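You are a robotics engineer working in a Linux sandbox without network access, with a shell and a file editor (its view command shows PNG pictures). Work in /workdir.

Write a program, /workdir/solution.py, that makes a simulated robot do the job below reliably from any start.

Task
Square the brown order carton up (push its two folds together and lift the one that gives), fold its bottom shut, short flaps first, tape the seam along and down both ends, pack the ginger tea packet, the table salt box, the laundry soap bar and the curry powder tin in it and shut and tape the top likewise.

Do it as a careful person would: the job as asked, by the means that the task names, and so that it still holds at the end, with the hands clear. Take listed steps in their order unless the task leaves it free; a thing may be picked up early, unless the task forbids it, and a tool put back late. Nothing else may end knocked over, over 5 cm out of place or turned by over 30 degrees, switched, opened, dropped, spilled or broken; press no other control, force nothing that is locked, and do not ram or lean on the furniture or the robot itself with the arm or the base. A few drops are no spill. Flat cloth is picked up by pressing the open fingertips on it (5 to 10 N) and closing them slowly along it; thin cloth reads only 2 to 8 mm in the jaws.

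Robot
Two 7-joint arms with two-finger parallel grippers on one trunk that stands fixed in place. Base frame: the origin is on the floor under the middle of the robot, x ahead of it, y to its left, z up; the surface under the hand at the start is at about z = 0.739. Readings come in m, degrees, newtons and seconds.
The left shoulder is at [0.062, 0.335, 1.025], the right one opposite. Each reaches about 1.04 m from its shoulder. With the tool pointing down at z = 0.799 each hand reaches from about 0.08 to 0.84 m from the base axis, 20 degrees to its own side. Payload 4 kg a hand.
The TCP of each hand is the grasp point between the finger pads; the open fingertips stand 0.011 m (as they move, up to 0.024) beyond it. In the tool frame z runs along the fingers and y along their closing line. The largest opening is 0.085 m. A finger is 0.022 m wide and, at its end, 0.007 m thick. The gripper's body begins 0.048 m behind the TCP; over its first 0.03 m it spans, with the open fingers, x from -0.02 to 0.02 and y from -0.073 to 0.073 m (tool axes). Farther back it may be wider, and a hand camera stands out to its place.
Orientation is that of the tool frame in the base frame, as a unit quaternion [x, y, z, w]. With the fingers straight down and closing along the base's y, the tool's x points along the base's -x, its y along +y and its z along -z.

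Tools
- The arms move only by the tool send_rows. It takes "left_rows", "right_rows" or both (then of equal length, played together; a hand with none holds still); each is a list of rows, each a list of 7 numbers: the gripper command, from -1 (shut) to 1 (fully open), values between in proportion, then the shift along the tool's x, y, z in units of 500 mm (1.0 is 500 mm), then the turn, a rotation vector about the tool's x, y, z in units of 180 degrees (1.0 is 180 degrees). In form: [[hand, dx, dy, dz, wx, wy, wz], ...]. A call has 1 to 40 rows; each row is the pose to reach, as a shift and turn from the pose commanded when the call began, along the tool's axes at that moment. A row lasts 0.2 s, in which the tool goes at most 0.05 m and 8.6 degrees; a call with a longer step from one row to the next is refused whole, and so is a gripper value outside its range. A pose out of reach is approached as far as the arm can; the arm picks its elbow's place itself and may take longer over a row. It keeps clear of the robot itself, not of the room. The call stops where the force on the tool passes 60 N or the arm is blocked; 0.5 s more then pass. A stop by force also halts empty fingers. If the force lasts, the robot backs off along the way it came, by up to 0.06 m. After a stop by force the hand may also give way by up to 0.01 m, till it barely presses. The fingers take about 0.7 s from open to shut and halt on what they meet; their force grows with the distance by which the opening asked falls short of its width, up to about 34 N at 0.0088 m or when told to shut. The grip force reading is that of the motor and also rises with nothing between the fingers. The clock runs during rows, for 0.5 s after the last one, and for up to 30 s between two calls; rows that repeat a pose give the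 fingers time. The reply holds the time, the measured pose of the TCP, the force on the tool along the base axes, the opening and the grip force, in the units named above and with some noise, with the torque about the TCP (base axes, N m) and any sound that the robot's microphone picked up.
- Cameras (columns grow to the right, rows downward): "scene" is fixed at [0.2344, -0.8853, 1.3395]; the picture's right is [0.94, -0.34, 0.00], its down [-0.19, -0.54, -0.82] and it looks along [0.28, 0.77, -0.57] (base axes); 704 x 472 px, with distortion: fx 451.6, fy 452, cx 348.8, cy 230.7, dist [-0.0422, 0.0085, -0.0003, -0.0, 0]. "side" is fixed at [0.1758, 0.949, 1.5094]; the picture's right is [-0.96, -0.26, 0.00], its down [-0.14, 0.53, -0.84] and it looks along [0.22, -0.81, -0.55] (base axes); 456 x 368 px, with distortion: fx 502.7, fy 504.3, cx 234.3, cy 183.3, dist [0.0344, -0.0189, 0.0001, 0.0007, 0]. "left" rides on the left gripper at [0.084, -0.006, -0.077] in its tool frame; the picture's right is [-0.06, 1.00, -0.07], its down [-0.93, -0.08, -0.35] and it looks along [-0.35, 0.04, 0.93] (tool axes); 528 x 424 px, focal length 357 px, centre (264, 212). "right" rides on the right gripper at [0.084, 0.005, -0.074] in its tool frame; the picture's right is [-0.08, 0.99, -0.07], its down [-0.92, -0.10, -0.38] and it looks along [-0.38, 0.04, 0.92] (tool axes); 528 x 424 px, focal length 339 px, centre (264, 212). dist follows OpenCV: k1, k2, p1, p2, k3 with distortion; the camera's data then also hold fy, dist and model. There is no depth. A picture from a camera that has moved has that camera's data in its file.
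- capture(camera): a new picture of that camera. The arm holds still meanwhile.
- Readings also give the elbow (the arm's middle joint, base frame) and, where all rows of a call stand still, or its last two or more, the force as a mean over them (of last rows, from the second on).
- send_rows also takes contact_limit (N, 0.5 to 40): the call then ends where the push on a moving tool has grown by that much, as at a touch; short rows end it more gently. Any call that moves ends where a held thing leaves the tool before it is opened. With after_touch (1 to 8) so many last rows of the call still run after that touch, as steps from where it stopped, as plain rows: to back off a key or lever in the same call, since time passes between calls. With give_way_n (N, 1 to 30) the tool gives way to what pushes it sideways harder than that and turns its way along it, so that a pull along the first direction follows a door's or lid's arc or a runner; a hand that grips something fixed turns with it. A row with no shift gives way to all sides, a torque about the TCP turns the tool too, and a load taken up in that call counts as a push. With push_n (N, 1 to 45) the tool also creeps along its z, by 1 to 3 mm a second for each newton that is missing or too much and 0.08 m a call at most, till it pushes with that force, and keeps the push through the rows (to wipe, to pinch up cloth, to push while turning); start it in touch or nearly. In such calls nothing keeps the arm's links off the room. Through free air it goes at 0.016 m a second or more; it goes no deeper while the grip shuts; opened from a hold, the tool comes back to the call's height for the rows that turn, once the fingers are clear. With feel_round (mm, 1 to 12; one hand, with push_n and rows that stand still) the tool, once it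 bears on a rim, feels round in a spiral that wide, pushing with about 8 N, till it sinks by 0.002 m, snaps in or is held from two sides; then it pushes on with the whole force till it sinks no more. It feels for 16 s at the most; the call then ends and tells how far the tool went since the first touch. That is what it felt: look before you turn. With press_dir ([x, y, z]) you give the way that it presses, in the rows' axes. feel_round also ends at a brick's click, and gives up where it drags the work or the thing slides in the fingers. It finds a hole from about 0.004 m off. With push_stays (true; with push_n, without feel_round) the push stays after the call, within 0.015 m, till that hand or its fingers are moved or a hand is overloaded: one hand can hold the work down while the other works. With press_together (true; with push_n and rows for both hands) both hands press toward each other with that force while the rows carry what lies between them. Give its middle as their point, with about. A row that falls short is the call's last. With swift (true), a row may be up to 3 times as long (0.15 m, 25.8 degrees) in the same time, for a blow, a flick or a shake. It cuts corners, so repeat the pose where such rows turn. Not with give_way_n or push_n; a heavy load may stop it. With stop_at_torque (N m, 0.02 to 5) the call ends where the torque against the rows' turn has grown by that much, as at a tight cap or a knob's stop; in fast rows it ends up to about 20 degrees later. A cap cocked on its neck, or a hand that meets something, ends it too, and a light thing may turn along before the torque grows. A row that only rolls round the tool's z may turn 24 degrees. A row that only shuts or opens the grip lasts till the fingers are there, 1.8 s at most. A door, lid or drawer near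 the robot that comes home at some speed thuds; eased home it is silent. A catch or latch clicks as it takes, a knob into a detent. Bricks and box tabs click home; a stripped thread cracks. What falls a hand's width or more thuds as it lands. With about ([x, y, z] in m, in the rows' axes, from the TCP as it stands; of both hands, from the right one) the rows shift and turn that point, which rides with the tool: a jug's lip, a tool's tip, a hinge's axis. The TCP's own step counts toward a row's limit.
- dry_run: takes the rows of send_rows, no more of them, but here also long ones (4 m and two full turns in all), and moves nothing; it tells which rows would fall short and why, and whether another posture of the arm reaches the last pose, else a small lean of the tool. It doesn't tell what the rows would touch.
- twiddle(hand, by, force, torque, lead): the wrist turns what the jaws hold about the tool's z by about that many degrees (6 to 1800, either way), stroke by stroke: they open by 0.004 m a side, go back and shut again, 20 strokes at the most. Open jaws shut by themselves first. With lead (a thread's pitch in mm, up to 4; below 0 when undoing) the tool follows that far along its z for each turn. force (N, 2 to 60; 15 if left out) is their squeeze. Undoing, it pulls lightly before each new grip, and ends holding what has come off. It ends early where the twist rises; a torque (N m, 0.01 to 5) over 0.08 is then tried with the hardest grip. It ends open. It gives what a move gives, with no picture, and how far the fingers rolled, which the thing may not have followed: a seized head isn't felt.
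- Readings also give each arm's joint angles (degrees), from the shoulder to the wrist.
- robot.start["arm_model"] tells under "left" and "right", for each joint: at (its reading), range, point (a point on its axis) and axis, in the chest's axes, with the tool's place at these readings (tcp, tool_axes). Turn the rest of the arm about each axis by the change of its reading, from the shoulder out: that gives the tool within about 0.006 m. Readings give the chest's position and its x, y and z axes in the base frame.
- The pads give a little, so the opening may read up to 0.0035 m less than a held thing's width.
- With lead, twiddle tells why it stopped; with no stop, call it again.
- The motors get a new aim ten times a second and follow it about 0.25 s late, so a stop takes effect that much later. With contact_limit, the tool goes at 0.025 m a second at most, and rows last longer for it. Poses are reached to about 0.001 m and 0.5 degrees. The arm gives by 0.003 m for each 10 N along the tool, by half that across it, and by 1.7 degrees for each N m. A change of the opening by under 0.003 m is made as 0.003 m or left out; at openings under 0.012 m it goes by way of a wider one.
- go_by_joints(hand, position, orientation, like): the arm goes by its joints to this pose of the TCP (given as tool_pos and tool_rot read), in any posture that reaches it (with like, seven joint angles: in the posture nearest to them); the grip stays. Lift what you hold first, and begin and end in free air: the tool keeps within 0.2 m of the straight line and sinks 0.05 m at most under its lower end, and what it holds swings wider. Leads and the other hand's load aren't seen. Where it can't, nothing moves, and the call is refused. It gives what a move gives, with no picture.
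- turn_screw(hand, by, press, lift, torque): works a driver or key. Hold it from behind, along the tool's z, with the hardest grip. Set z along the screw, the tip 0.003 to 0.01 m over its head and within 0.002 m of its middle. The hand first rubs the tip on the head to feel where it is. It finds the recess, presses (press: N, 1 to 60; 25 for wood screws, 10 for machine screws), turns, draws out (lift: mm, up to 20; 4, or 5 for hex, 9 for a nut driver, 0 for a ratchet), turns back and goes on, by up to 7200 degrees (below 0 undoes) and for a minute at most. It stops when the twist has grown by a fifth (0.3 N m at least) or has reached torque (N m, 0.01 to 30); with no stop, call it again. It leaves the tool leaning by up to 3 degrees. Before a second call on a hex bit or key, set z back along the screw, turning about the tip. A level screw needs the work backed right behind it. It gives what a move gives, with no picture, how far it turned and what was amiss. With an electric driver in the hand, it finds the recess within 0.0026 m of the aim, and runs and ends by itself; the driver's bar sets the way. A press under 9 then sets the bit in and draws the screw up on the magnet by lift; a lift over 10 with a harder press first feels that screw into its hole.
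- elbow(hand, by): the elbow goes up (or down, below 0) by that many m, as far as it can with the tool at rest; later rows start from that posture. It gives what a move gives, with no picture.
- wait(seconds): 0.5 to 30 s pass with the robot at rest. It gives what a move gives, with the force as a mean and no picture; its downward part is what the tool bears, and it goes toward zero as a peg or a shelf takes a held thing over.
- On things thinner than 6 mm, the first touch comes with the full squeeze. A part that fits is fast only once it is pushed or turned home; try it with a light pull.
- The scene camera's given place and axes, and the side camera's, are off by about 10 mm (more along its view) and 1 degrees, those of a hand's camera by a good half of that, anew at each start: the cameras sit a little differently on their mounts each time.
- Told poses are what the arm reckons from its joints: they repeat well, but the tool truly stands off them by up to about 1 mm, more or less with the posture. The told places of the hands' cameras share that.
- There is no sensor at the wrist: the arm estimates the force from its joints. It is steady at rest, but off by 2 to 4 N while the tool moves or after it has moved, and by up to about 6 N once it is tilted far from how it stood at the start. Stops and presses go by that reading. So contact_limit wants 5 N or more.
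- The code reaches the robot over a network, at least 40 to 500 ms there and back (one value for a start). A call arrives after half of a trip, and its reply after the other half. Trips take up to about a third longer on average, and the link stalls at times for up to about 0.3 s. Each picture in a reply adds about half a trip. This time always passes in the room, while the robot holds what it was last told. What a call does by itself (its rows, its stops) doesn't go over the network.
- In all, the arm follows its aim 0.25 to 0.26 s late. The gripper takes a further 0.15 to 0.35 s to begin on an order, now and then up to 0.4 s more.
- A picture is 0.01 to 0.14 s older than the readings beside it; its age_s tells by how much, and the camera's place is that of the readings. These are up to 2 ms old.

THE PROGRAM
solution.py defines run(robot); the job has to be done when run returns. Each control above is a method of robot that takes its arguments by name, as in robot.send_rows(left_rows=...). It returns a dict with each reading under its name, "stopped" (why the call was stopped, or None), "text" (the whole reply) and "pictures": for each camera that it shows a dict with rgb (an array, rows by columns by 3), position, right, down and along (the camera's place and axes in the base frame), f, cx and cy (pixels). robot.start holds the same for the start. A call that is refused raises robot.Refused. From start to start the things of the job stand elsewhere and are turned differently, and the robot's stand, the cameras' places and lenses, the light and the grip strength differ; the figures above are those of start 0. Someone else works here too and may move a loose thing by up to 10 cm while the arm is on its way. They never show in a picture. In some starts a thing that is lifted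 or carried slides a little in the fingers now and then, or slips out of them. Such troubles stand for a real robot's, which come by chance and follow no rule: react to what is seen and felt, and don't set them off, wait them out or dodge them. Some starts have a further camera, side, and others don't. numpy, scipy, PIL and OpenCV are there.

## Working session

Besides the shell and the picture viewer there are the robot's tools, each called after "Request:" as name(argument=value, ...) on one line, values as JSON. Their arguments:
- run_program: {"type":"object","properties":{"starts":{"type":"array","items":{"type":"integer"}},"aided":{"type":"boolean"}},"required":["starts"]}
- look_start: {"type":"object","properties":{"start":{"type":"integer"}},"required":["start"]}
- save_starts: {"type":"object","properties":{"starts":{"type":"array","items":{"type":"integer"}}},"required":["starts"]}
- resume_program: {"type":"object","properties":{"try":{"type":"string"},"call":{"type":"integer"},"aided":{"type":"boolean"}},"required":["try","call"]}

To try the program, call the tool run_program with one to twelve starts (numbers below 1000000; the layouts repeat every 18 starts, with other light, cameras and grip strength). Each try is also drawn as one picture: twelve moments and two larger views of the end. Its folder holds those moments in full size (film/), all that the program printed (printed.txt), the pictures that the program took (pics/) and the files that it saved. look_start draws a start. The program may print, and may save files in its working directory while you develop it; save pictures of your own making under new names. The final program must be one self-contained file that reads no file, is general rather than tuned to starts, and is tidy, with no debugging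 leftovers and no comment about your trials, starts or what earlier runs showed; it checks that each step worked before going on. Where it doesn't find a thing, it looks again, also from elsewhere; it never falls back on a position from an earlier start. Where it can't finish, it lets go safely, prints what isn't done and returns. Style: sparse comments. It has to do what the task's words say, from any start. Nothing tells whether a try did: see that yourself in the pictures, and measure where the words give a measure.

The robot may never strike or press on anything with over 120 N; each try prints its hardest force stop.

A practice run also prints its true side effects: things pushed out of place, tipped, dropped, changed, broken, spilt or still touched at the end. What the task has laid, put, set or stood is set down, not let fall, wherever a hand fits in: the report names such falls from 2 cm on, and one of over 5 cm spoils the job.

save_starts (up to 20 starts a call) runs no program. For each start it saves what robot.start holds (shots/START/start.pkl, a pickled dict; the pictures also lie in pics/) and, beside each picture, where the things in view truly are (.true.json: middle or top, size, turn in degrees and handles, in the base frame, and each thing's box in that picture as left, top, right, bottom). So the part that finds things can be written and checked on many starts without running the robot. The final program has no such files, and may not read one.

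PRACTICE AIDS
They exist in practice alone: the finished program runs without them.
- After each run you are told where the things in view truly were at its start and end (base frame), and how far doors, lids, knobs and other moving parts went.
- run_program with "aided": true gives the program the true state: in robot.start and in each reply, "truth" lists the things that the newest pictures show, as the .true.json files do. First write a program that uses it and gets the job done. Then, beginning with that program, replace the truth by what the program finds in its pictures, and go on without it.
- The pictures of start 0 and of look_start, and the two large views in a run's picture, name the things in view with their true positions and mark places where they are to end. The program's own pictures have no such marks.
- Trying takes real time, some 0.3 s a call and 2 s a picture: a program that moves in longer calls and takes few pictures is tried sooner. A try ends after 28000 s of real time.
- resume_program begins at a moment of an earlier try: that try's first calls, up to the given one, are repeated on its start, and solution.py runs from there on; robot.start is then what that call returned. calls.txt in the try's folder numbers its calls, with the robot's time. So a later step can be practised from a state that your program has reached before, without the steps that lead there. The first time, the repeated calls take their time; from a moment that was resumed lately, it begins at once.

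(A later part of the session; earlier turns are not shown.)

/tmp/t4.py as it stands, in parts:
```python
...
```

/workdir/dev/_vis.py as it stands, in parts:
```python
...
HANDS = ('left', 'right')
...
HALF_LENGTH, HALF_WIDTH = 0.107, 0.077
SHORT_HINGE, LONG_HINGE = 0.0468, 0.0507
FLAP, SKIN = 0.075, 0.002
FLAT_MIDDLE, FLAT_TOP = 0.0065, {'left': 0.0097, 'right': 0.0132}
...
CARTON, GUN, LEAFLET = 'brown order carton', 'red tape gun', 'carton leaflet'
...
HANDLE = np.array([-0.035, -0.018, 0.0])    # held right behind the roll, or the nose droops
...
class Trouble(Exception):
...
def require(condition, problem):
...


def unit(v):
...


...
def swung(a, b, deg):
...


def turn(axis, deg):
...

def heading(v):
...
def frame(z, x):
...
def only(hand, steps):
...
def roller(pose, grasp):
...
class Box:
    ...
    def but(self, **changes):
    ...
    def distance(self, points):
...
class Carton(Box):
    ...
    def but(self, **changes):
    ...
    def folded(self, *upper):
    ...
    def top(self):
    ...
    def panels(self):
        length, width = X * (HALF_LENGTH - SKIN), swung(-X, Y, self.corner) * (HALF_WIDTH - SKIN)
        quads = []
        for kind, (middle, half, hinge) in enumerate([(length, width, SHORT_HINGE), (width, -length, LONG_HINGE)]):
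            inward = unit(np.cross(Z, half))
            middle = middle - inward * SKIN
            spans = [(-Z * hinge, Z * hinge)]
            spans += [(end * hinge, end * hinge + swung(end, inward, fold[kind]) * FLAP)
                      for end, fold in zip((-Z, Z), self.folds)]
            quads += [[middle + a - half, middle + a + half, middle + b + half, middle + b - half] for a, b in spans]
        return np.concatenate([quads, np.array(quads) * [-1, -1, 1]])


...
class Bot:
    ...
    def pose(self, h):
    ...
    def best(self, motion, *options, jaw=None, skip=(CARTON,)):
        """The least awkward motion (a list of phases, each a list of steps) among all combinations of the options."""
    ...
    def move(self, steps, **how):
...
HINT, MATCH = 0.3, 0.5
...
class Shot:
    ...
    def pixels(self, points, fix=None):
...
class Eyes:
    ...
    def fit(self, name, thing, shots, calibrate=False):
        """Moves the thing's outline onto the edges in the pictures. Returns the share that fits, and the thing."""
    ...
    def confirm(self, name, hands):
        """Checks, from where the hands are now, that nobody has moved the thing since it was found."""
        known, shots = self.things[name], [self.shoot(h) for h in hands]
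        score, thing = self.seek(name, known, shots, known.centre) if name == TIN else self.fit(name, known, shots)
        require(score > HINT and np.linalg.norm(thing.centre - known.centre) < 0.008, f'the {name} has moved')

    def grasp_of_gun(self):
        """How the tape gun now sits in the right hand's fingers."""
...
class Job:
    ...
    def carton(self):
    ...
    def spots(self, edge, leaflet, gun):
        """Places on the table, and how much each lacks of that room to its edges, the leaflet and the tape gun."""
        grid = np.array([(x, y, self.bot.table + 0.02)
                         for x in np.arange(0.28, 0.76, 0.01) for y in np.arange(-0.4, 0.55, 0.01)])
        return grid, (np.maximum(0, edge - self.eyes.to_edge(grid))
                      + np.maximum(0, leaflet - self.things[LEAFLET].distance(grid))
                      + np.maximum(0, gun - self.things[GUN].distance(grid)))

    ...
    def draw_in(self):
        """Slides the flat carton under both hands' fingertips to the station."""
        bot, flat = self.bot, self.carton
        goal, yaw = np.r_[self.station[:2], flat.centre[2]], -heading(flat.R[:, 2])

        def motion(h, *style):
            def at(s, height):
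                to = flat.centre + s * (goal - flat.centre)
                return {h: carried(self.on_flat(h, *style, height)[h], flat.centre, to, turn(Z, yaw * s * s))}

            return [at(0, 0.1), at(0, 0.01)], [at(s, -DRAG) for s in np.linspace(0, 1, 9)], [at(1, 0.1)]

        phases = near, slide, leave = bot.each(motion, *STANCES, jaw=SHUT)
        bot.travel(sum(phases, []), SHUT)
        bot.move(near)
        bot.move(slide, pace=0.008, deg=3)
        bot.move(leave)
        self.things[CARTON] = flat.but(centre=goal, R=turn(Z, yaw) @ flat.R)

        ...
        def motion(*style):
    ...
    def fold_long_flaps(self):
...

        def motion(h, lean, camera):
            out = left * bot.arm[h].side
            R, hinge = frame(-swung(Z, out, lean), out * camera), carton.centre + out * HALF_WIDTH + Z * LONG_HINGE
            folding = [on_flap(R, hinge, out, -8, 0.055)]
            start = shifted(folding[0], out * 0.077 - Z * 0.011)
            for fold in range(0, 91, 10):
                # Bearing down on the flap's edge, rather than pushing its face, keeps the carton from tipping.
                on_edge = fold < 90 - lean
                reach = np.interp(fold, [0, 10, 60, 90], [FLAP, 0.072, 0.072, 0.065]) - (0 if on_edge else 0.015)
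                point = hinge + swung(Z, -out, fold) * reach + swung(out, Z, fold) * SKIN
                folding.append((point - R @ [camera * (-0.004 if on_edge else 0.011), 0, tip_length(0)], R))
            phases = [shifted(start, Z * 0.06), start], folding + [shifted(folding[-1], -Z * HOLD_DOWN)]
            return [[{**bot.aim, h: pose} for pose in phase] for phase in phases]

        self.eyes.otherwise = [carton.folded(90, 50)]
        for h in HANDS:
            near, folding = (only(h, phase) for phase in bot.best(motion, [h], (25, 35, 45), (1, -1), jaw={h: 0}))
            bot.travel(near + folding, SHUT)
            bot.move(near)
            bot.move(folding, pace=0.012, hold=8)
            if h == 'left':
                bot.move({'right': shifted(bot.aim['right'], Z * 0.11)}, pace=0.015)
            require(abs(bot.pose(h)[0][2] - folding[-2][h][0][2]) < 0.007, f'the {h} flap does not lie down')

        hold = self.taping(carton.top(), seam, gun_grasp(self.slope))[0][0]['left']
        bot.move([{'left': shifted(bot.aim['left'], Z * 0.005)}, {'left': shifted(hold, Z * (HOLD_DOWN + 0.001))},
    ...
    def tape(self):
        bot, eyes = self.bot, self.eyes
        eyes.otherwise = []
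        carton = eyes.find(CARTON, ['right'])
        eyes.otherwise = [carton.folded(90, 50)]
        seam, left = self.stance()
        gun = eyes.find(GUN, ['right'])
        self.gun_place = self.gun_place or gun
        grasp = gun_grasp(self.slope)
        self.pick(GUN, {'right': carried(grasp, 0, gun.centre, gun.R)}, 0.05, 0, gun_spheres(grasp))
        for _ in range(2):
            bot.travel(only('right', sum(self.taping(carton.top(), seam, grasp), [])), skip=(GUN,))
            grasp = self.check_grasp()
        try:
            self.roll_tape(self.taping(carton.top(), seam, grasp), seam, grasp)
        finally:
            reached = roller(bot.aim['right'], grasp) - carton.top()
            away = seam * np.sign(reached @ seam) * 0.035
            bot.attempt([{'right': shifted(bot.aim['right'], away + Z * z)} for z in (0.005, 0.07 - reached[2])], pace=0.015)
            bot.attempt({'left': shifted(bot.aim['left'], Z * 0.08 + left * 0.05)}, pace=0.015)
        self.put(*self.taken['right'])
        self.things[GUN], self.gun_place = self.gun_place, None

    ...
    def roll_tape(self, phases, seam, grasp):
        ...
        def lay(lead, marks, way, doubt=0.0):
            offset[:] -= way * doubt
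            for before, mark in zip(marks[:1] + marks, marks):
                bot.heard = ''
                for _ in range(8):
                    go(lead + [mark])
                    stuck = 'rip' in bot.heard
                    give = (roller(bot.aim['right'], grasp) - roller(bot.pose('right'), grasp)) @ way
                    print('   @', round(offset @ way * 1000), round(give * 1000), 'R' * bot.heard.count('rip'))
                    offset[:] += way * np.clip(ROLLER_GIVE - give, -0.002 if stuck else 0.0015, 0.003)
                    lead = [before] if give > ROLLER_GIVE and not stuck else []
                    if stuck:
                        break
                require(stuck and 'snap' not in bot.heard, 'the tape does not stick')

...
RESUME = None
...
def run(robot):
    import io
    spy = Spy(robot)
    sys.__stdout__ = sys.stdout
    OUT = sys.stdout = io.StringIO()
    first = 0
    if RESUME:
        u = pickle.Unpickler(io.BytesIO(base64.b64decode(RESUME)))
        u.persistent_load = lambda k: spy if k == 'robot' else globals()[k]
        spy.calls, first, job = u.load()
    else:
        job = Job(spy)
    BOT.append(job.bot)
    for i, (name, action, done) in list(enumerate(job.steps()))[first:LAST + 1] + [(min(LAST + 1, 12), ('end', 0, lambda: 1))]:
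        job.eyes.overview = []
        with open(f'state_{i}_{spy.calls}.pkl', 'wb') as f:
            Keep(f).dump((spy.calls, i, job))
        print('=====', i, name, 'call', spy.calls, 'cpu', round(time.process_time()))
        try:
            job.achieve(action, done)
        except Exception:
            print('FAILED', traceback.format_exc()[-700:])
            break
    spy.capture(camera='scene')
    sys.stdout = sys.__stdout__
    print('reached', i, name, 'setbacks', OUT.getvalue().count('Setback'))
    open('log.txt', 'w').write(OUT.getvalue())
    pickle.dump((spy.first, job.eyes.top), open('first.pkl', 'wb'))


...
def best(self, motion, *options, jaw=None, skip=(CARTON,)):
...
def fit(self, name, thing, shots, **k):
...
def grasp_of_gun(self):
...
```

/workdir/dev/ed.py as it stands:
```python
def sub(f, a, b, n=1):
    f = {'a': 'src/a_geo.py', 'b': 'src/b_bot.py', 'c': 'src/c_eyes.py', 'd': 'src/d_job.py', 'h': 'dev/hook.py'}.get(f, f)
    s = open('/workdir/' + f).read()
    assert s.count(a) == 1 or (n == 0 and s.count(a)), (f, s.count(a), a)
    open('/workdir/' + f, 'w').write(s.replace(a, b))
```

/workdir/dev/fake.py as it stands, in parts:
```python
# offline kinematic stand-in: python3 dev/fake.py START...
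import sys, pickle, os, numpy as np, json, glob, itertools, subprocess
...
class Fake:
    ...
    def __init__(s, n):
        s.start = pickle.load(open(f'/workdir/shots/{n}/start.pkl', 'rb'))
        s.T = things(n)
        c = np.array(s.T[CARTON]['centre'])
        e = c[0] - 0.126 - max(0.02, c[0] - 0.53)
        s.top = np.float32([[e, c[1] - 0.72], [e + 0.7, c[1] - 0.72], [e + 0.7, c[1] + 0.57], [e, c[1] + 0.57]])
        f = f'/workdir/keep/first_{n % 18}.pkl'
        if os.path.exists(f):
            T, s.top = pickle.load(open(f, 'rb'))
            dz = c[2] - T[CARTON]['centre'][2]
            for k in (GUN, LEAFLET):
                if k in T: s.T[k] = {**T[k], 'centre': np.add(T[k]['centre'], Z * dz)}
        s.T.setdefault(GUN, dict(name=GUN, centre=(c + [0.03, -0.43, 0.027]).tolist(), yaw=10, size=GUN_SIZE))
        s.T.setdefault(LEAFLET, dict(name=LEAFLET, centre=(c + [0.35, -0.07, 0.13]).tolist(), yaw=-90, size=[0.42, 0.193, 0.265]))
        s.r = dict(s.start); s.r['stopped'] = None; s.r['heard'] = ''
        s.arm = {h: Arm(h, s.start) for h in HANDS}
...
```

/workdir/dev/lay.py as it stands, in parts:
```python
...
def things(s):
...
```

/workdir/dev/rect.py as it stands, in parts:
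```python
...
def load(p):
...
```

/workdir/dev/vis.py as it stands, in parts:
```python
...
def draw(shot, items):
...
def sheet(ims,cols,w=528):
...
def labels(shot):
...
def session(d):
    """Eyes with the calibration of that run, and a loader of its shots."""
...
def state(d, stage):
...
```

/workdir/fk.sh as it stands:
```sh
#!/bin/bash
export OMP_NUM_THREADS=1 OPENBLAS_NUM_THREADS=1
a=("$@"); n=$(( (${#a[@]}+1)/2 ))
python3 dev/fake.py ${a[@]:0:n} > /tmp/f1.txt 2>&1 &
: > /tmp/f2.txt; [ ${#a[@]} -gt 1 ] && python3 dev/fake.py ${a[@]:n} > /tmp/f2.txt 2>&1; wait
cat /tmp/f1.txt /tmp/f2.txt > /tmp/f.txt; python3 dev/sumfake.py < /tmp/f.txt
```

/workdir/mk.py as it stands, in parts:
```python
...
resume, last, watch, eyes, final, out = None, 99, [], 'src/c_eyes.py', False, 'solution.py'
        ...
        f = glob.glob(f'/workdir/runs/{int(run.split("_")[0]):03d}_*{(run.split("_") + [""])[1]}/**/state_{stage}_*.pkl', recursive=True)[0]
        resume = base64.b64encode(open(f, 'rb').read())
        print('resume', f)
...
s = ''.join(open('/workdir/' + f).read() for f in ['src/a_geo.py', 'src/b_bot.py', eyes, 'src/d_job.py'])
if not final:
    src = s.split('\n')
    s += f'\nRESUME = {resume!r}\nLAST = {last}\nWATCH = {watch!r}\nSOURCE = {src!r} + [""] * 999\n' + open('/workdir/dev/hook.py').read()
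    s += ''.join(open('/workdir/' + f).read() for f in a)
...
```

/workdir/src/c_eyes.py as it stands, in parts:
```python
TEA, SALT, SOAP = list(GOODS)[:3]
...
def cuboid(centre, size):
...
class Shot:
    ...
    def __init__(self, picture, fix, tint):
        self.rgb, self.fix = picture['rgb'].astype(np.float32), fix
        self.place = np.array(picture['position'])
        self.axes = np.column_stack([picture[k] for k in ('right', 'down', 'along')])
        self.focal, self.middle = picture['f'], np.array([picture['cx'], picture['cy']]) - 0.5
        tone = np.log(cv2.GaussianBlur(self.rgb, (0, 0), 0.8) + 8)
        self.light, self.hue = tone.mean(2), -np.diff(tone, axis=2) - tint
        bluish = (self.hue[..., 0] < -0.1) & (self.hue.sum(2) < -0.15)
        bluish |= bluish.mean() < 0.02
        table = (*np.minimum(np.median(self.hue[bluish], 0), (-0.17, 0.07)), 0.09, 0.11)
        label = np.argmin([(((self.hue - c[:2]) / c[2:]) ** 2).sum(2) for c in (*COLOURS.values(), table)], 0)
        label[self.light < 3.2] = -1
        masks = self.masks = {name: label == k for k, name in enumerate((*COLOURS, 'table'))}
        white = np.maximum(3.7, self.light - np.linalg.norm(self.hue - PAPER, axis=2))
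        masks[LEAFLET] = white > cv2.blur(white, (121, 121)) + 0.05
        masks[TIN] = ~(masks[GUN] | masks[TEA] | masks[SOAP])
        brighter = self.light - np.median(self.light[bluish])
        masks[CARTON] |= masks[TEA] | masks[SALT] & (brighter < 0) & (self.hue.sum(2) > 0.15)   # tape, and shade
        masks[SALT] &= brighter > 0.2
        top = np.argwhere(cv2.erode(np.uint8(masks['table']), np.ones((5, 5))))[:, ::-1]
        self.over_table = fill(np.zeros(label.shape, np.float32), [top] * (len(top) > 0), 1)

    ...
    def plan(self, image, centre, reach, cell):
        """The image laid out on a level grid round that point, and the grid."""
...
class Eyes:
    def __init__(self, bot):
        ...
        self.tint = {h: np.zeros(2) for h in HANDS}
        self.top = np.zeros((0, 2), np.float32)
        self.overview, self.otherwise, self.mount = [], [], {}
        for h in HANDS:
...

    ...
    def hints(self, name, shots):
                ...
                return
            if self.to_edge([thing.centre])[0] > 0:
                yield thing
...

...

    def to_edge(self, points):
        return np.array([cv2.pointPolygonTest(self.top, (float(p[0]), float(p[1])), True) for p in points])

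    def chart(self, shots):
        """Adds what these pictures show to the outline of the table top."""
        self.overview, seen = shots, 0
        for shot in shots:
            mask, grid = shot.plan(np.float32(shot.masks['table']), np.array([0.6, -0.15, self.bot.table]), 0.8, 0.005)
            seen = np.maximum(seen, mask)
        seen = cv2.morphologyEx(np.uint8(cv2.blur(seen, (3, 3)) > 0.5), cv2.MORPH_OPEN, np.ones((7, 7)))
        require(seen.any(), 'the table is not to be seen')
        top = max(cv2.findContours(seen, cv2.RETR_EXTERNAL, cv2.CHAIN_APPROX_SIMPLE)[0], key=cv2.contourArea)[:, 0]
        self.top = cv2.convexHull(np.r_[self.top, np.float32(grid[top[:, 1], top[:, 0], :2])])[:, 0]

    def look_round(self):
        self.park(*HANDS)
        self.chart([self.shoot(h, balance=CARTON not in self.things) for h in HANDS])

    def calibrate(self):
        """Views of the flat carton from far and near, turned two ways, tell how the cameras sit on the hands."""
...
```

View /workdir/v/a.png

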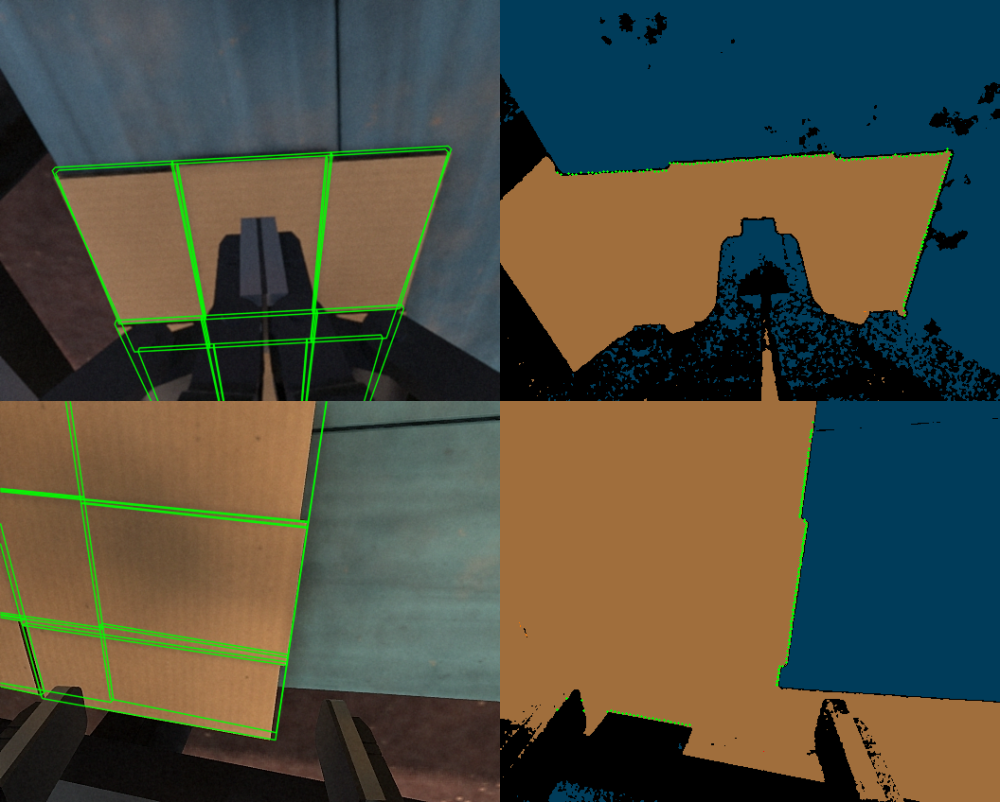

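```bash
cd /workdir && cat > /tmp/t6.py <<'E'
exec(open('/workdir/dev/vis.py').read())
T=things(0)
for k,t in T.items():
    if k.startswith('brown') and 'size' in t: print(k[19:],t['size'],t['centre'])
ims=[]
for d in ('052_start200',):
    e,shot,ns=session(d); print(e.top.round(2).tolist())
    for n in ns[:2]:
        s=shot(n); im=draw(s,[]); l=labels(s)
        P=np.c_[e.top,np.full(len(e.top),e.bot.table)]
        cv2.polylines(im,[s.pixels(P).astype(np.int32)],True,(0,255,0),1); ims+=[im,l]
sheet(ims,2,420)
E
python3 /tmp/t6.py
```

```text
 [0.21, 0.101, 0.004] [0.46, -0.254, 0.74]Traceback (most recent call last):
  File "/tmp/t6.py", line 4, in <module>
    if k.startswith('brown') and 'size' in t: print(k[19:],t['size'],t['centre'])
                                                                     ~^^^^^^^^^^
KeyError: 'centre'
```

View /workdir/v/a.png

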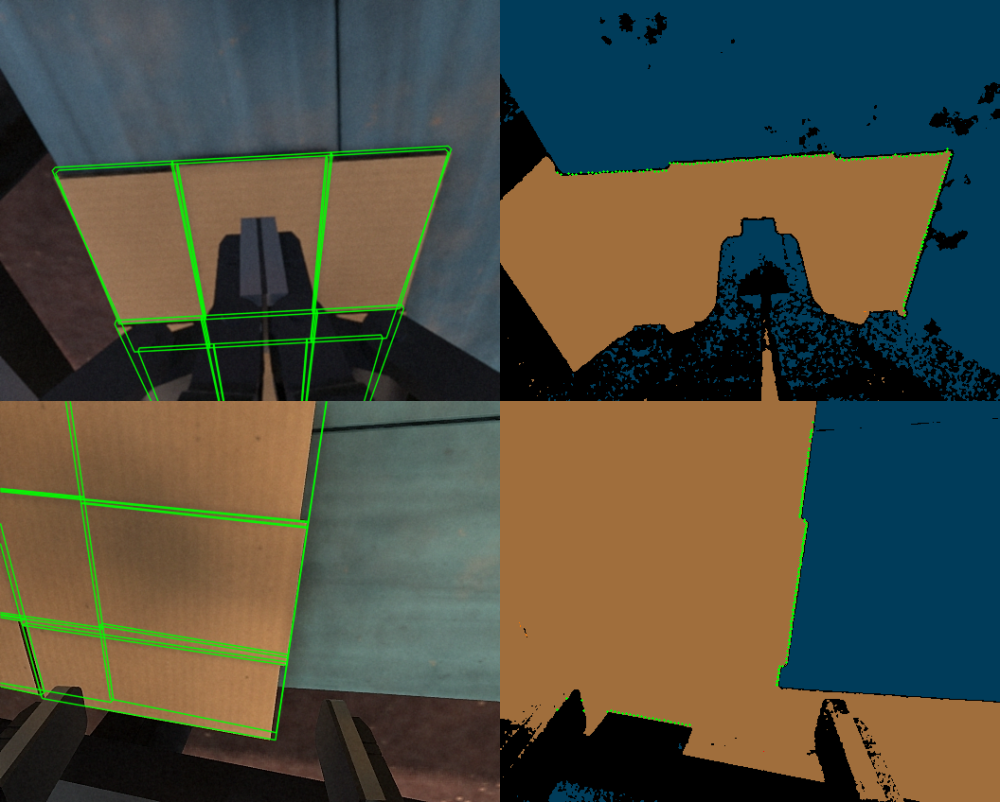

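```bash
cd /workdir && sed -i "s/print(k\[19:\],t\['size'\],t\['centre'\])/print(k[19:],t['size'],end='; ')/" /tmp/t6.py && python3 /tmp/t6.py
```

```text
 [0.21, 0.101, 0.004]; inside [0.198, 0.138]; [[0.9800000190734863, 0.47999998927116394], [0.9599999785423279, 0.49000000953674316], [0.9100000262260437, 0.5099999904632568], [0.8299999833106995, 0.5099999904632568], [0.3499999940395355, 0.46000000834465027], [0.2800000011920929, 0.4399999976158142], [0.25999999046325684, 0.15000000596046448], [0.25999999046325684, 0.11999999731779099], [0.41999998688697815, -0.8399999737739563], [0.5400000214576721, -0.8700000047683716], [0.5699999928474426, -0.8700000047683716], [0.8299999833106995, -0.800000011920929], [0.8399999737739563, -0.800000011920929], [0.8399999737739563, -0.800000011920929], [0.9599999785423279, -0.3400000035762787], [0.9800000190734863, 0.4399999976158142]]
```

View /workdir/v/a.png

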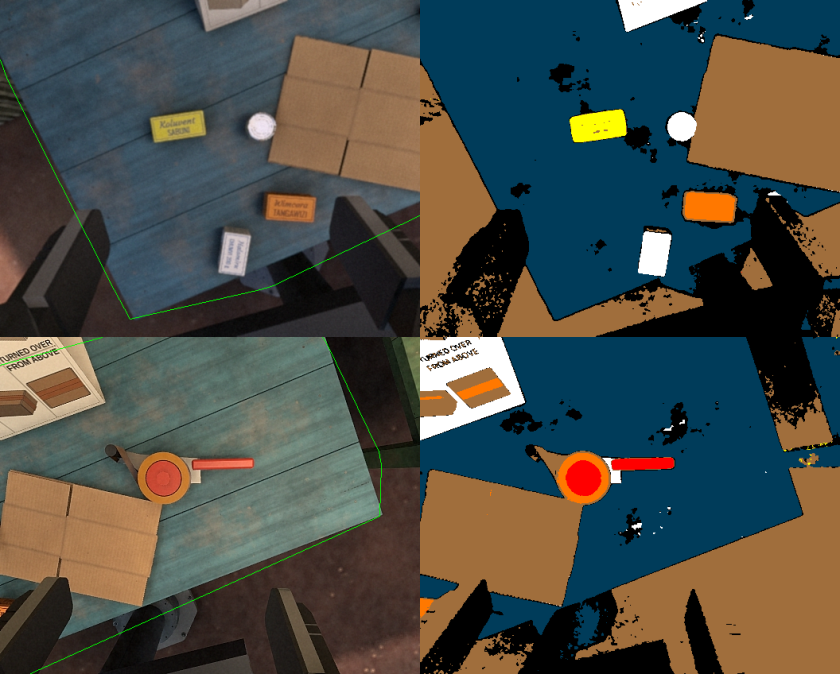

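```bash
cd /workdir && python3 - <<'E'
exec(open('/workdir/dev/ed.py').read())
s=open('/workdir/src/c_eyes.py').read()
a=s.index('    def to_edge(self'); b=s.index('    def look_round')
s=s[:a]+'''    def chart(self, shots):
        """Adds what these pictures show of the table top, and fits a rectangle to it."""
        self.overview, middle, cell = shots, np.array([0.6, -0.15, self.bot.table]), 0.005
        for shot in shots:
            self.seen = np.maximum(self.seen, shot.plan(np.float32(shot.masks['table']), middle, 160 * cell, cell)[0])
        require(self.seen.any(), 'the table is not to be seen')

        def profiles(yaw):
            turned = cv2.warpAffine(self.seen, cv2.getRotationMatrix2D((160, 160), -yaw, 1), self.seen.shape)
            return np.array([turned.sum(1), turned.sum(0)])

        yaw = max(range(-25, 26), key=lambda deg: (np.diff(profiles(deg)) ** 2).sum())
        low, high = np.transpose([np.flatnonzero(p > 0.25 * p.max())[[0, -1]] - 160 for p in profiles(yaw)]) * cell
        self.top = Box(middle + turn(Z, yaw) @ [*(low + high) / 2, 0], turn(Z, yaw), (*(high - low), 2))

'''+s[b:]
open('/workdir/src/c_eyes.py','w').write(s)
sub('c',"        self.top = np.zeros((0, 2), np.float32)\n","        self.seen, self.top = np.float32(0), None\n")
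sub('c',"if self.to_edge([thing.centre])[0] > 0:","if self.top.distance(thing.centre) < 0:")
sub('d',"edge - self.eyes.to_edge(grid))","edge + self.eyes.top.distance(grid))")
sub('c',"""        masks[SALT] &= brighter > 0.2
""","""        masks[SALT] &= brighter > 0.2
        masks['table'] &= brighter > -0.5
""")
sub('a',"FLAP, SKIN = 0.075, 0.002","FLAP, SKIN, NOTCH = 0.075, 0.002, 0.003")
sub('a','''            spans = [(-Z * hinge, Z * hinge)]
            spans += [(end * hinge, end * hinge + swung(end, inward, fold[kind]) * FLAP)
                      for end, fold in zip((-Z, Z), self.folds)]
            quads += [[middle + a - half, middle + a + half, middle + b + half, middle + b - half] for a, b in spans]''',
'''            spans = [(-Z * hinge, Z * hinge, half)]
            spans += [(end * hinge, end * hinge + swung(end, inward, fold[kind]) * FLAP, half - unit(half) * NOTCH)
                      for end, fold in zip((-Z, Z), self.folds)]
            quads += [middle + [a - side, a + side, b + side, b - side] for a, b, side in spans]''')
sub('h',"pickle.dump((spy.first, job.eyes.top), open('first.pkl', 'wb'))","pickle.dump((spy.first, vars(job.eyes.top)), open('first.pkl', 'wb'))")
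sub('h',"        job.eyes.overview = []\n","        job.eyes.overview = []\n        if i: job.eyes.seen = np.float32(job.eyes.seen > 0.5)\n")
sub('h',"u = pickle.Unpickler(io.BytesIO(base64.b64decode(RESUME)))","import zlib\n        u = pickle.Unpickler(io.BytesIO(zlib.decompress(base64.b64decode(RESUME))))")
sub('mk.py',"base64.b64encode(open(f, 'rb').read())","base64.b64encode(__import__('zlib').compress(open(f, 'rb').read()))")
E
cat > /tmp/t6.py <<'E'
exec(open('/workdir/dev/vis.py').read())
ims=[]; SETS=[]
for d in sorted(glob.glob('/workdir/runs/0[45]*/state_0_0.pkl')):
    d=d.split('/')[-2]
    try: e,shot,ns=session(d)
    except Exception as x: continue
    S=[shot(n) for n in ns[:2]]; e.chart(S); t=e.top
    print(d,t.centre.round(2),(t.half*2).round(2),round(heading(t.R[:,0])))
    n=int(d.split('start')[1])%18
    if GUN in e.first: pickle.dump((e.first,vars(t)),open(f'/workdir/keep/first_{n}.pkl','wb'))
    m=np.array([.6,-.15,e.bot.table]); im=np.maximum(*[s.plan(s.rgb,m,.8,.005)[0] for s in S]).astype(np.uint8)[...,::-1].copy()
    P=t.centre+cuboid((0,0,0),2*t.half)@t.R.T
    cv2.polylines(im,[cv2.convexHull(((P-m)[:,1::-1]/.005+160).astype(np.int32))],True,(0,255,0),1); ims.append(im[40:260])
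sheet(ims,3,320)
E
python3 /tmp/t6.py
```

```text
042_start180 [ 0.57 -0.26  0.74] [0.71 1.3  2.  ] -5
042_start185 [ 0.54 -0.21  0.73] [0.7 1.3 2. ] -4
042_start187 [ 0.67 -0.23  0.74] [0.58 1.29 2.  ] 9
043_start180 [ 0.57 -0.26  0.74] [0.71 1.3  2.  ] -5
044_start185 [ 0.55 -0.21  0.73] [0.7 1.3 2. ] -3
044_start187 [ 0.67 -0.23  0.74] [0.58 1.29 2.  ] 9
045_start198 [ 0.57 -0.26  0.74] [0.71 1.3  2.  ] -5
052_start199 [ 0.56 -0.25  0.74] [0.71 1.29 2.  ] -5
052_start200 [ 0.65 -0.17  0.75] [0.6 1.3 2. ] 7
052_start201 [ 0.64 -0.27  0.73] [0.56 1.29 2.  ] 3
```

View /workdir/v/a.png

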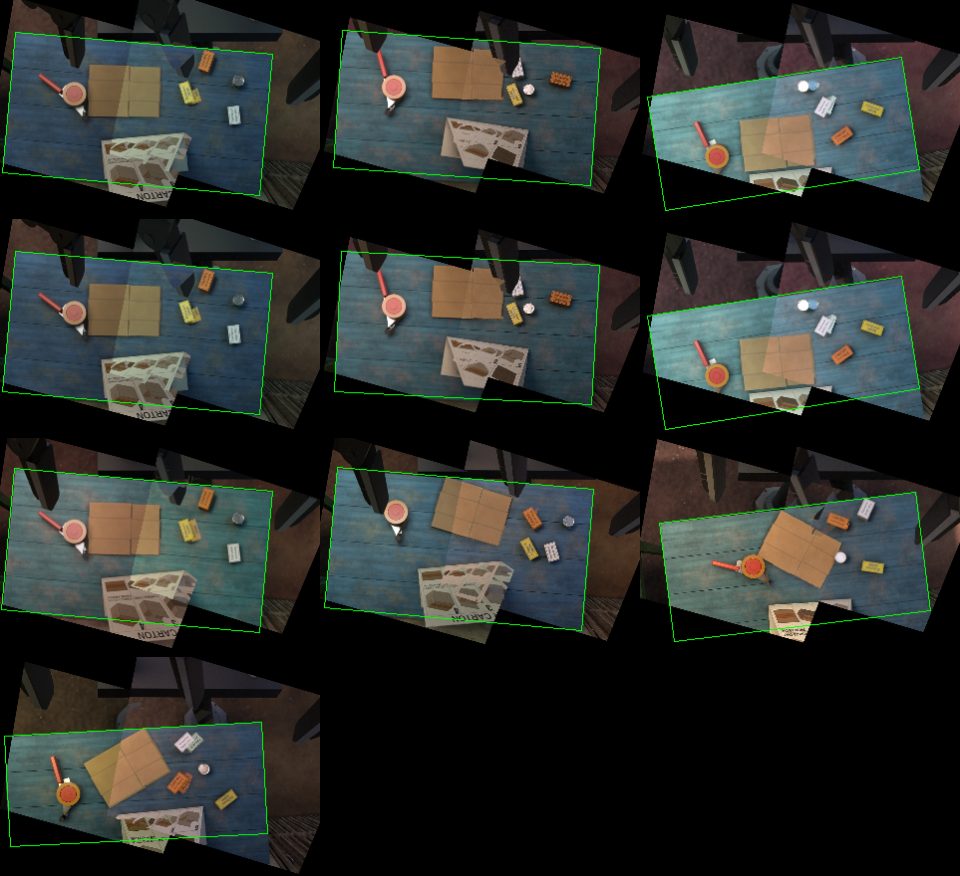

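```bash
cd /workdir && cat > /tmp/t7.py <<'E'
exec(open('/workdir/dev/vis.py').read())
for NOTCH,FLAP in eval(sys.argv[1]):
  out=[]
  for d in ('045_start198','052_start199','052_start200','052_start201'):
    e,shot,ns=session(d); f=state(d,1)[2].carton
    for h in HANDS: e.fix[h][:]=0
    S=[shot(n) for n in ns[2:10]]
    s,t=e.fit(CARTON,f.but(),S,calibrate=True)
    c=t.centre-t.R@swung(-X,Y,t.corner)*HALF_WIDTH-e.first[CARTON]['centre']
    out.append(f"{s*100:.0f} z{e.fix['left'][2]*1000:.0f},{e.fix['right'][2]*1000:.0f} e{c[0]*1000:.1f},{c[1]*1000:.1f}")
  print(NOTCH,FLAP,' | '.join(out))
E
export OMP_NUM_THREADS=1; python3 /tmp/t7.py "[(0,.075),(.002,.075),(.003,.075),(.004,.075),(.003,.074),(.003,.076)]"; python3 /tmp/t4.py
```

```text
   calibrated 0.74 [-1.6, -2.9, 6.1, 0.02, 0.11, 0.61] [0.7, -3.2, 3.9, 0.11, -0.12, -0.56]  at [ 0.457 -0.33   0.744] y89 tint [ 0.    0.05  0.07 -0.01]
   calibrated 0.74 [2.6, -1.3, 6.0, 0.12, 0.07, -0.24] [-0.7, -5.7, 3.0, -0.47, 0.28, 0.37]  at [ 0.371 -0.192  0.744] y73 tint [ 0.05  0.01 -0.05 -0.02]
   calibrated 0.78 [-5.4, 3.0, 10.5, -0.29, 0.54, -0.37] [6.7, -4.8, 1.2, 0.07, -0.11, 0.61]  at [ 0.556 -0.152  0.755] y62 tint [ 0.04 -0.02  0.08  0.08]
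   calibrated 0.81 [4.5, -0.8, -1.7, 0.12, -0.57, -0.37] [-2.4, 4.1, 14.8, -0.58, -0.16, 0.15]  at [ 0.556 -0.318  0.739] y120 tint [ 0.06  0.01 -0.03  0.2 ]
0 0.075 74 z6,4 e-0.5,1.1 | 74 z6,3 e1.4,1.7 | 78 z10,1 e0.1,2.8 | 81 z-2,15 e-0.3,-1.7
   calibrated 0.85 [-1.6, -2.9, 5.8, 0.01, 0.12, 0.61] [0.7, -3.3, 3.6, 0.1, -0.12, -0.57]  at [ 0.457 -0.33   0.744] y89 tint [ 0.    0.05  0.07 -0.01]
   calibrated 0.86 [3.4, -0.7, 6.4, 0.19, -0.03, -0.24] [-0.7, -5.5, 3.0, -0.45, 0.29, 0.29]  at [ 0.371 -0.192  0.744] y73 tint [ 0.05  0.01 -0.05 -0.02]
   calibrated 0.89 [-4.8, 3.4, 11.5, -0.15, 0.41, -0.34] [7.7, -6.4, 1.8, -0.12, -0.17, 0.48]  at [ 0.556 -0.153  0.755] y62 tint [ 0.04 -0.02  0.08  0.08]
   calibrated 0.96 [4.3, -1.0, -1.8, 0.08, -0.55, -0.32] [-3.4, 2.3, 14.8, -0.65, -0.22, 0.17]  at [ 0.555 -0.316  0.739] y120 tint [ 0.06  0.01 -0.03  0.2 ]
0.002 0.075 85 z6,4 e-0.6,1.2 | 86 z6,3 e1.3,2.0 | 89 z11,2 e0.1,2.2 | 96 z-2,15 e-1.4,0.1
   calibrated 0.95 [-1.6, -2.9, 6.0, 0.01, 0.1, 0.6] [0.7, -3.3, 3.8, 0.1, -0.12, -0.56]  at [ 0.457 -0.33   0.744] y89 tint [ 0.    0.05  0.07 -0.01]
   calibrated 0.97 [4.4, -0.2, 7.0, 0.24, -0.13, -0.25] [-0.8, -5.4, 3.0, -0.43, 0.3, 0.2]  at [ 0.371 -0.191  0.744] y73 tint [ 0.05  0.01 -0.05 -0.02]
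   calibrated 0.97 [-4.7, 3.7, 11.9, -0.06, 0.38, -0.34] [8.3, -7.4, 2.1, -0.24, -0.22, 0.4]  at [ 0.556 -0.153  0.755] y62 tint [ 0.04 -0.02  0.08  0.08]
   calibrated 0.99 [4.2, -1.5, -1.8, -0.0, -0.53, -0.24] [-4.0, 2.1, 15.2, -0.64, -0.23, 0.24]  at [ 0.555 -0.316  0.739] y120 tint [ 0.06  0.01 -0.03  0.2 ]
0.003 0.075 95 z6,4 e-0.5,1.2 | 97 z7,3 e1.2,2.3 | 97 z12,2 e0.2,2.0 | 99 z-2,15 e-1.8,0.7
   calibrated 0.95 [-1.3, -3.0, 6.9, 0.0, 0.05, 0.55] [0.7, -3.3, 4.7, 0.1, -0.12, -0.6]  at [ 0.458 -0.33   0.744] y88 tint [ 0.    0.05  0.07 -0.01]
   calibrated 0.96 [4.9, -0.6, 7.4, 0.23, -0.23, -0.32] [-0.7, -5.6, 4.3, -0.45, 0.3, 0.26]  at [ 0.371 -0.191  0.744] y73 tint [ 0.05  0.01 -0.05 -0.02]
   calibrated 0.97 [-4.5, 3.6, 13.4, -0.05, 0.37, -0.38] [8.3, -7.8, 3.3, -0.26, -0.2, 0.35]  at [ 0.556 -0.153  0.755] y62 tint [ 0.04 -0.02  0.08  0.08]
   calibrated 0.99 [4.3, -1.7, -1.6, -0.05, -0.55, -0.23] [-4.7, 1.7, 16.2, -0.65, -0.2, 0.26]  at [ 0.555 -0.315  0.739] y120 tint [ 0.06  0.01 -0.03  0.2 ]
0.004 0.075 95 z7,5 e-0.3,1.2 | 96 z7,4 e1.6,2.2 | 97 z13,3 e0.4,1.9 | 99 z-2,16 e-2.0,1.1
   calibrated 0.95 [-1.8, -2.9, 6.9, -0.01, 0.14, 0.5] [0.8, -3.4, 4.5, 0.09, -0.13, -0.5]  at [ 0.457 -0.33   0.744] y88 tint [ 0.    0.05  0.07 -0.01]
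   calibrated 0.88 [3.5, -0.2, 8.8, 0.19, 0.06, -0.34] [-0.6, -5.6, 4.2, -0.45, 0.25, 0.25]  at [ 0.37  -0.191  0.744] y73 tint [ 0.05  0.01 -0.05 -0.02]
   calibrated 0.88 [-4.5, 3.6, 11.7, -0.06, 0.32, -0.44] [8.5, -7.6, 3.4, -0.28, -0.28, 0.37]  at [ 0.556 -0.152  0.755] y62 tint [ 0.04 -0.02  0.08  0.08]
   calibrated 0.99 [4.0, -1.3, -0.3, 0.05, -0.48, -0.26] [-3.5, 2.7, 16.7, -0.64, -0.25, 0.2]  at [ 0.555 -0.316  0.739] y120 tint [ 0.06  0.01 -0.03  0.2 ]
0.003 0.074 95 z7,5 e-1.2,1.2 | 88 z9,4 e0.7,2.4 | 88 z12,3 e-0.5,2.6 | 99 z-0,17 e-2.0,0.2
   calibrated 0.95 [-1.1, -2.9, 4.2, 0.02, 0.0, 0.66] [0.8, -3.1, 2.6, 0.11, -0.12, -0.71]  at [ 0.458 -0.33   0.744] y89 tint [ 0.    0.05  0.07 -0.01]
   calibrated 0.97 [5.2, -0.1, 5.2, 0.28, -0.3, -0.25] [-0.7, -5.6, 1.6, -0.46, 0.3, 0.2]  at [ 0.371 -0.191  0.744] y73 tint [ 0.05  0.01 -0.05 -0.02]
   calibrated 0.97 [-4.5, 3.9, 11.2, -0.01, 0.34, -0.23] [8.1, -7.5, 0.9, -0.25, -0.16, 0.31]  at [ 0.557 -0.153  0.755] y62 tint [ 0.04 -0.02  0.08  0.08]
   calibrated 0.98 [4.4, -1.4, -3.3, -0.01, -0.58, -0.15] [-5.1, 2.0, 14.1, -0.64, -0.14, 0.27]  at [ 0.555 -0.315  0.739] y120 tint [ 0.06  0.01 -0.03  0.2 ]
0.003 0.076 95 z4,3 e-0.1,1.4 | 97 z5,2 e1.7,2.2 | 97 z11,1 e0.7,1.7 | 98 z-3,14 e-1.6,1.2
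052_start200 58/4 59/6 57/10 38/16 37/10 28/1 27/5 20/10 38/4 14/9
052_start201 85/2 85/11 84/10 33/2 38/9 35/5 56/26 34/38 32/17 2/19
052_start199 95/1 95/10 95/10 42/7 41/2 41/19 44/16 38/47 29/3 5/28
4 82 prev 33 | 5 86 prev 8 | 6 73 prev 35 | 7 87 prev 7 | 8 85 prev 82 | 9 78 prev 78 | 10 72 prev 46 | 11 71 prev 72 | 12 73 prev 10 | 
4 89 prev 28 | 5 87 prev 40 | 6 87 prev 87 | 
```

```bash
cd /workdir && grep -h 'confirm' runs/05[12]*/log.txt | grep -v brown | awk '{printf "%s:%s ", $3, $NF}'; python3 - <<'E'
exec(open('/workdir/dev/ed.py').read())
sub('a',"FLAP, SKIN, NOTCH = 0.075,","FLAP, SKIN, NOTCH = 0.0755,")
sub('c',"require(score > HINT and np.linalg.norm(thing.centre - known.centre) < 0.008","require(score > MATCH and np.linalg.norm(thing.centre - known.centre) < 0.008")
sub('d',"(0.005, 0.07 - reached[2])","(0.005, 0.11 - reached[2])")
sub('d',"""        def motion(h, lean, camera):
            out = left * bot.arm[h].side
            R, hinge = frame(-swung(Z, out, lean), out * camera), carton.centre + out * HALF_WIDTH + Z * LONG_HINGE
""","""        def motion(h, lean, cant, camera):
            out = left * bot.arm[h].side
            hinge = carton.centre + out * HALF_WIDTH + Z * LONG_HINGE
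            R = frame(-swung(swung(Z, out, lean), -seam, cant), swung(out, -Z, lean) * camera)
""")
sub('d',"""            near, folding = (only(h, phase) for phase in bot.best(motion, [h], (25, 35, 45), (1, -1), jaw={h: 0}))
""","""            phases = bot.best(motion, [h], (25, 35, 45), (0, 8, 16), (1, -1), jaw={h: 0})
            near, folding = (only(h, phase) for phase in phases)
""")
sub('d',"""        bot.move(near)
        bot.move(folding, pace=0.012, hold=2)
""","""        bot.move(near)
        self.eyes.otherwise = [carton.folded(60, 0)]
        bot.move(folding, pace=0.012, hold=2)
""")
sub('d',"        self.eyes.otherwise = [carton.folded(90, 50)]\n        for h in HANDS:","        self.eyes.otherwise = [carton.folded(70, 5), carton.folded(90, 50)]\n        for h in HANDS:")
sub('dev/fake.py',"s.top = np.float32([[e, c[1] - 0.72], [e + 0.7, c[1] - 0.72], [e + 0.7, c[1] + 0.57], [e, c[1] + 0.57]])","s.top = Box([e + 0.35, c[1] - 0.07, 0.74], np.eye(3), (0.7, 1.3, 2))")
sub('dev/fake.py',"T, s.top = pickle.load(open(f, 'rb'))","T, t = pickle.load(open(f, 'rb')); s.top = Box(t['centre'], t['R'], 2 * t['half'])")
E
./fk.sh 0 1 2 3 5 7 | cut -c1-700
```

```text
red:f88/1 table:f75/1 laundry:f82/0 curry:s97 ginger:f66/3 red:f85/1 red:f87/1 ginger:f85/0 laundry:f91/2 red:f63/1 red:f64/2 red:f61/2 red:f65/2 red:f66/2 ginger:f81/4 table:f79/2 curry:s112 ginger:f98/1 table:f99/1 curry:s99 red:f87/1 ginger:f94/3 ginger:f94/3 laundry:f86/1 table:f81/1 curry:s97 red:f88/1 
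0 [ 0.49  -0.14   0.759] 195 95 flat [ 0.459 -0.33   0.744] in the way 2
    !Wtape:rS198q6=108@19/36 !Wput:rS153q6=106@11/28 !Wline:l16-r7:1@26/27 sho:272(1,8,35,35) lon:160(R,45,0,1) 
1 [ 0.44  -0.14   0.759] 205 80 flat [ 0.37  -0.193  0.745] in the way 2
    dra:2405(R,5,0)rS2405q4=144@2/12 !Wdraw:rS176q4=136@9/11 !Sr2014 !Sr2409 sho:370(1,8,35,55) !Wtape:rS240q6=110@14/42 !Wput:rS179q6=106@8/27 !Wline:l17-r7:-18@26/27 sho:492(1,0,35,55) lon:236(L,45,16,1) 
2 [ 0.47  -0.04   0.769] 205 95 flat [ 0.556 -0.155  0.755] in the way 4
    tum:384(L,-10,55)lS384q6=112@16/17 !Wview:lS384q6=112@0/22 !Wline:l16-r7:-6@30/31 sho:272(1,8,35,35) 
3 [ 0.5   -0.14   0.754] 195 95 flat [ 0.556 -0.316  0.74 ] in the way 3
    !Wline:l16-r7:-0@26/27 sho:272(1,8,35,35) lon:161(L,45,0,1) lon:159(R,45,0,1) 
5 [ 0.44 -0.11  0.75] 210 70 flat [ 0.372 -0.213  0.736] in the way 3
    dra:232(R,5,0)rS232q4=138@2/12 sho:336(1,0,35,55)l9-r20:8@0/19 !Wshor:l9-r20:8@19/20 lon:161(L,45,16,1) !Wlong:lS228q4=128@29/30 !Wtape:rS834q6=112@37/42 !Sr819 tum:206(L,-10,55)lS206q4=136@1/17 !Wview:lS163q6=105@1/23 !Wline:l17-r7:-11@26/27 sho:492(1,0,35,55) lon:478(L,45,16,1)lS267q4=139@1/14 !Wlong:lS152q4=135@29/30 lon:160(R,45,0,1) 
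7 [ 0.51  -0.14   0.764] 195 80 flat [ 0.712 -0.267  0.75 ] in the way 3
    !Wline:l16-r7:-4@26/27 !Wpick:r12-order-1@14/23,l12-r7:0@21/23 !Wput:r15-order5@6/30,l12-r7:1@1/30 sho:272(1,8,35,35) lon:168(R,45,0,1) 
```

```bash
cd /workdir && python3 - <<'E'
exec(open('/workdir/dev/ed.py').read())
sub('c','''        require(score > MATCH and np.linalg.norm(thing.centre - known.centre) < 0.008, f'the {name} has moved')
''','''        found_again = np.linalg.norm(known.centre - self.doubted) < 0.004
        if (score < MATCH or np.linalg.norm(thing.centre - known.centre) > 0.008) and not found_again:
            self.doubted = known.centre
            raise Trouble(f'the {name} has moved')
''')
sub('c',"self.seen, self.top = np.float32(0), None","self.seen, self.top, self.doubted = np.float32(0), None, np.zeros(3)")
sub('d',"                    print('   @', round(offset @ way * 1000), round(give * 1000), 'R' * bot.heard.count('rip'))\n","")
sub('mk.py',"if not final:\n","""if not final:
    s = s.replace("['right'], grasp) - roller(bot.pose('right'), grasp)) @ way", "['right'], grasp) - roller(bot.pose('right'), grasp)) @ way; print('   @', round(offset @ way * 1000), round(give * 1000), 'R' * bot.heard.count('rip'))")
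""")
E
./mk.py && cat dev/sum.py
```

```text
#!/usr/bin/env python3
# anomalies of runs: sum.py [run-prefix]
import sys,re,glob
pre=sys.argv[1] if len(sys.argv)>1 else sorted(glob.glob('/workdir/runs/*'))[-1].split('/')[-1][:3]
for d in sorted(glob.glob(f'/workdir/runs/{pre}*')):
    n=int(d.split('start')[1]); print('##',d.split('/')[-1],'layout',n%18); st=''; tape=[]; felt=[]
    try: L=open(d+'/log.txt').read().split('\n')
    except OSError: continue
    for l in L:
        l=re.sub(r'\s+',' ',l).strip().replace('bot.move(','').replace('[ ','[')
        l=re.sub(r'the force on the tool changed by as much as was asked.*got','CONTACT',l)
        show=False
        if l.startswith('====='): st=l.split()[1]
        elif l.startswith('@'): w=l.split(); tape.append('.' if len(w)>3 and abs(int(w[1]))<5 and 4<int(w[2])<9 else ' '+'/'.join(w[1:3])+''.join(w[3:])+' ')
        elif l.startswith('felt'): felt.append(l.split()[1])
        elif l.startswith('find'):
            f=sorted(int(x) for x in re.findall(r' f(\d+)',l)) or [int(x) for x in re.findall(r' s(-?\d+)',l)][-1:]
            e=re.search(r'err \[(.*?)\] dy(\S+)',l); m=re.search(r'moved \[(.*?)\] (\d+)',l)
            show=not f or f[-1]<60 or (e and (max(abs(float(x)) for x in e[1].split())>3.5 or abs(float(e[2]))>2.5 and 'curry' not in l)) or (m and st!='0' and max(abs(float(x)) for x in m[1].split())>15)
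            l=l.split('|')[0]+(m[0] if m and '|' in l else ''); show=show and 'carton lea err' not in l and not (st=='7' and f[-1]>=60 and abs(float(e[2]) if e else 0)>9)
        elif l.startswith('confirm'):
            m=re.search(r'[fs](-?\d+)/?(\d*)$',l); show=int(m[1])<45 or int(m[2] or 0)>4
        elif l.startswith('best'): show=int(re.search(r'\[\((\d+)',l)[1])>600
        elif l.startswith('!! way'): show=bool(re.search(r'-\d\d@|S\d{4}',l))
        elif l.startswith('calibrated'): show=float(l.split()[1])<0.7
        elif re.match(r'\d+ \d+s ',l):
            F=max([abs(int(x)) for m in re.findall(r'F\[(.*?)\]',l) for x in m.split()] or [0])
            rest=re.sub(r'^.*g\d+( d\[.*?\])?( q\[.*?\])?','',l).strip()
            if 'roll_tape' in l and re.fullmatch(r'((rip|snap),? ?)+',rest): tape+=['S|']*('snap' in rest); rest=''
            if 'feel:' in l and 'CONTACT' in rest: rest=''
            show=rest or F>(6 if 'travel' in l else 36)
            l=re.sub(r' q\[.*?\]','',l) if 'CONTACT' in l or 'held thing' in l else l
        elif re.match(r'\d+ shot',l): pass
        else: show=l and not l.startswith(('File','^','~','job.','raise','require','return'))
        if show: print(f'[{st}]',l[:230])
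    print('   felt',*felt,'tape',''.join(tape).replace('  ',' '), 'time', ([l.split()[1] for l in L if re.match(r'\d+ \d+s ',l)] or [0])[-1])
```

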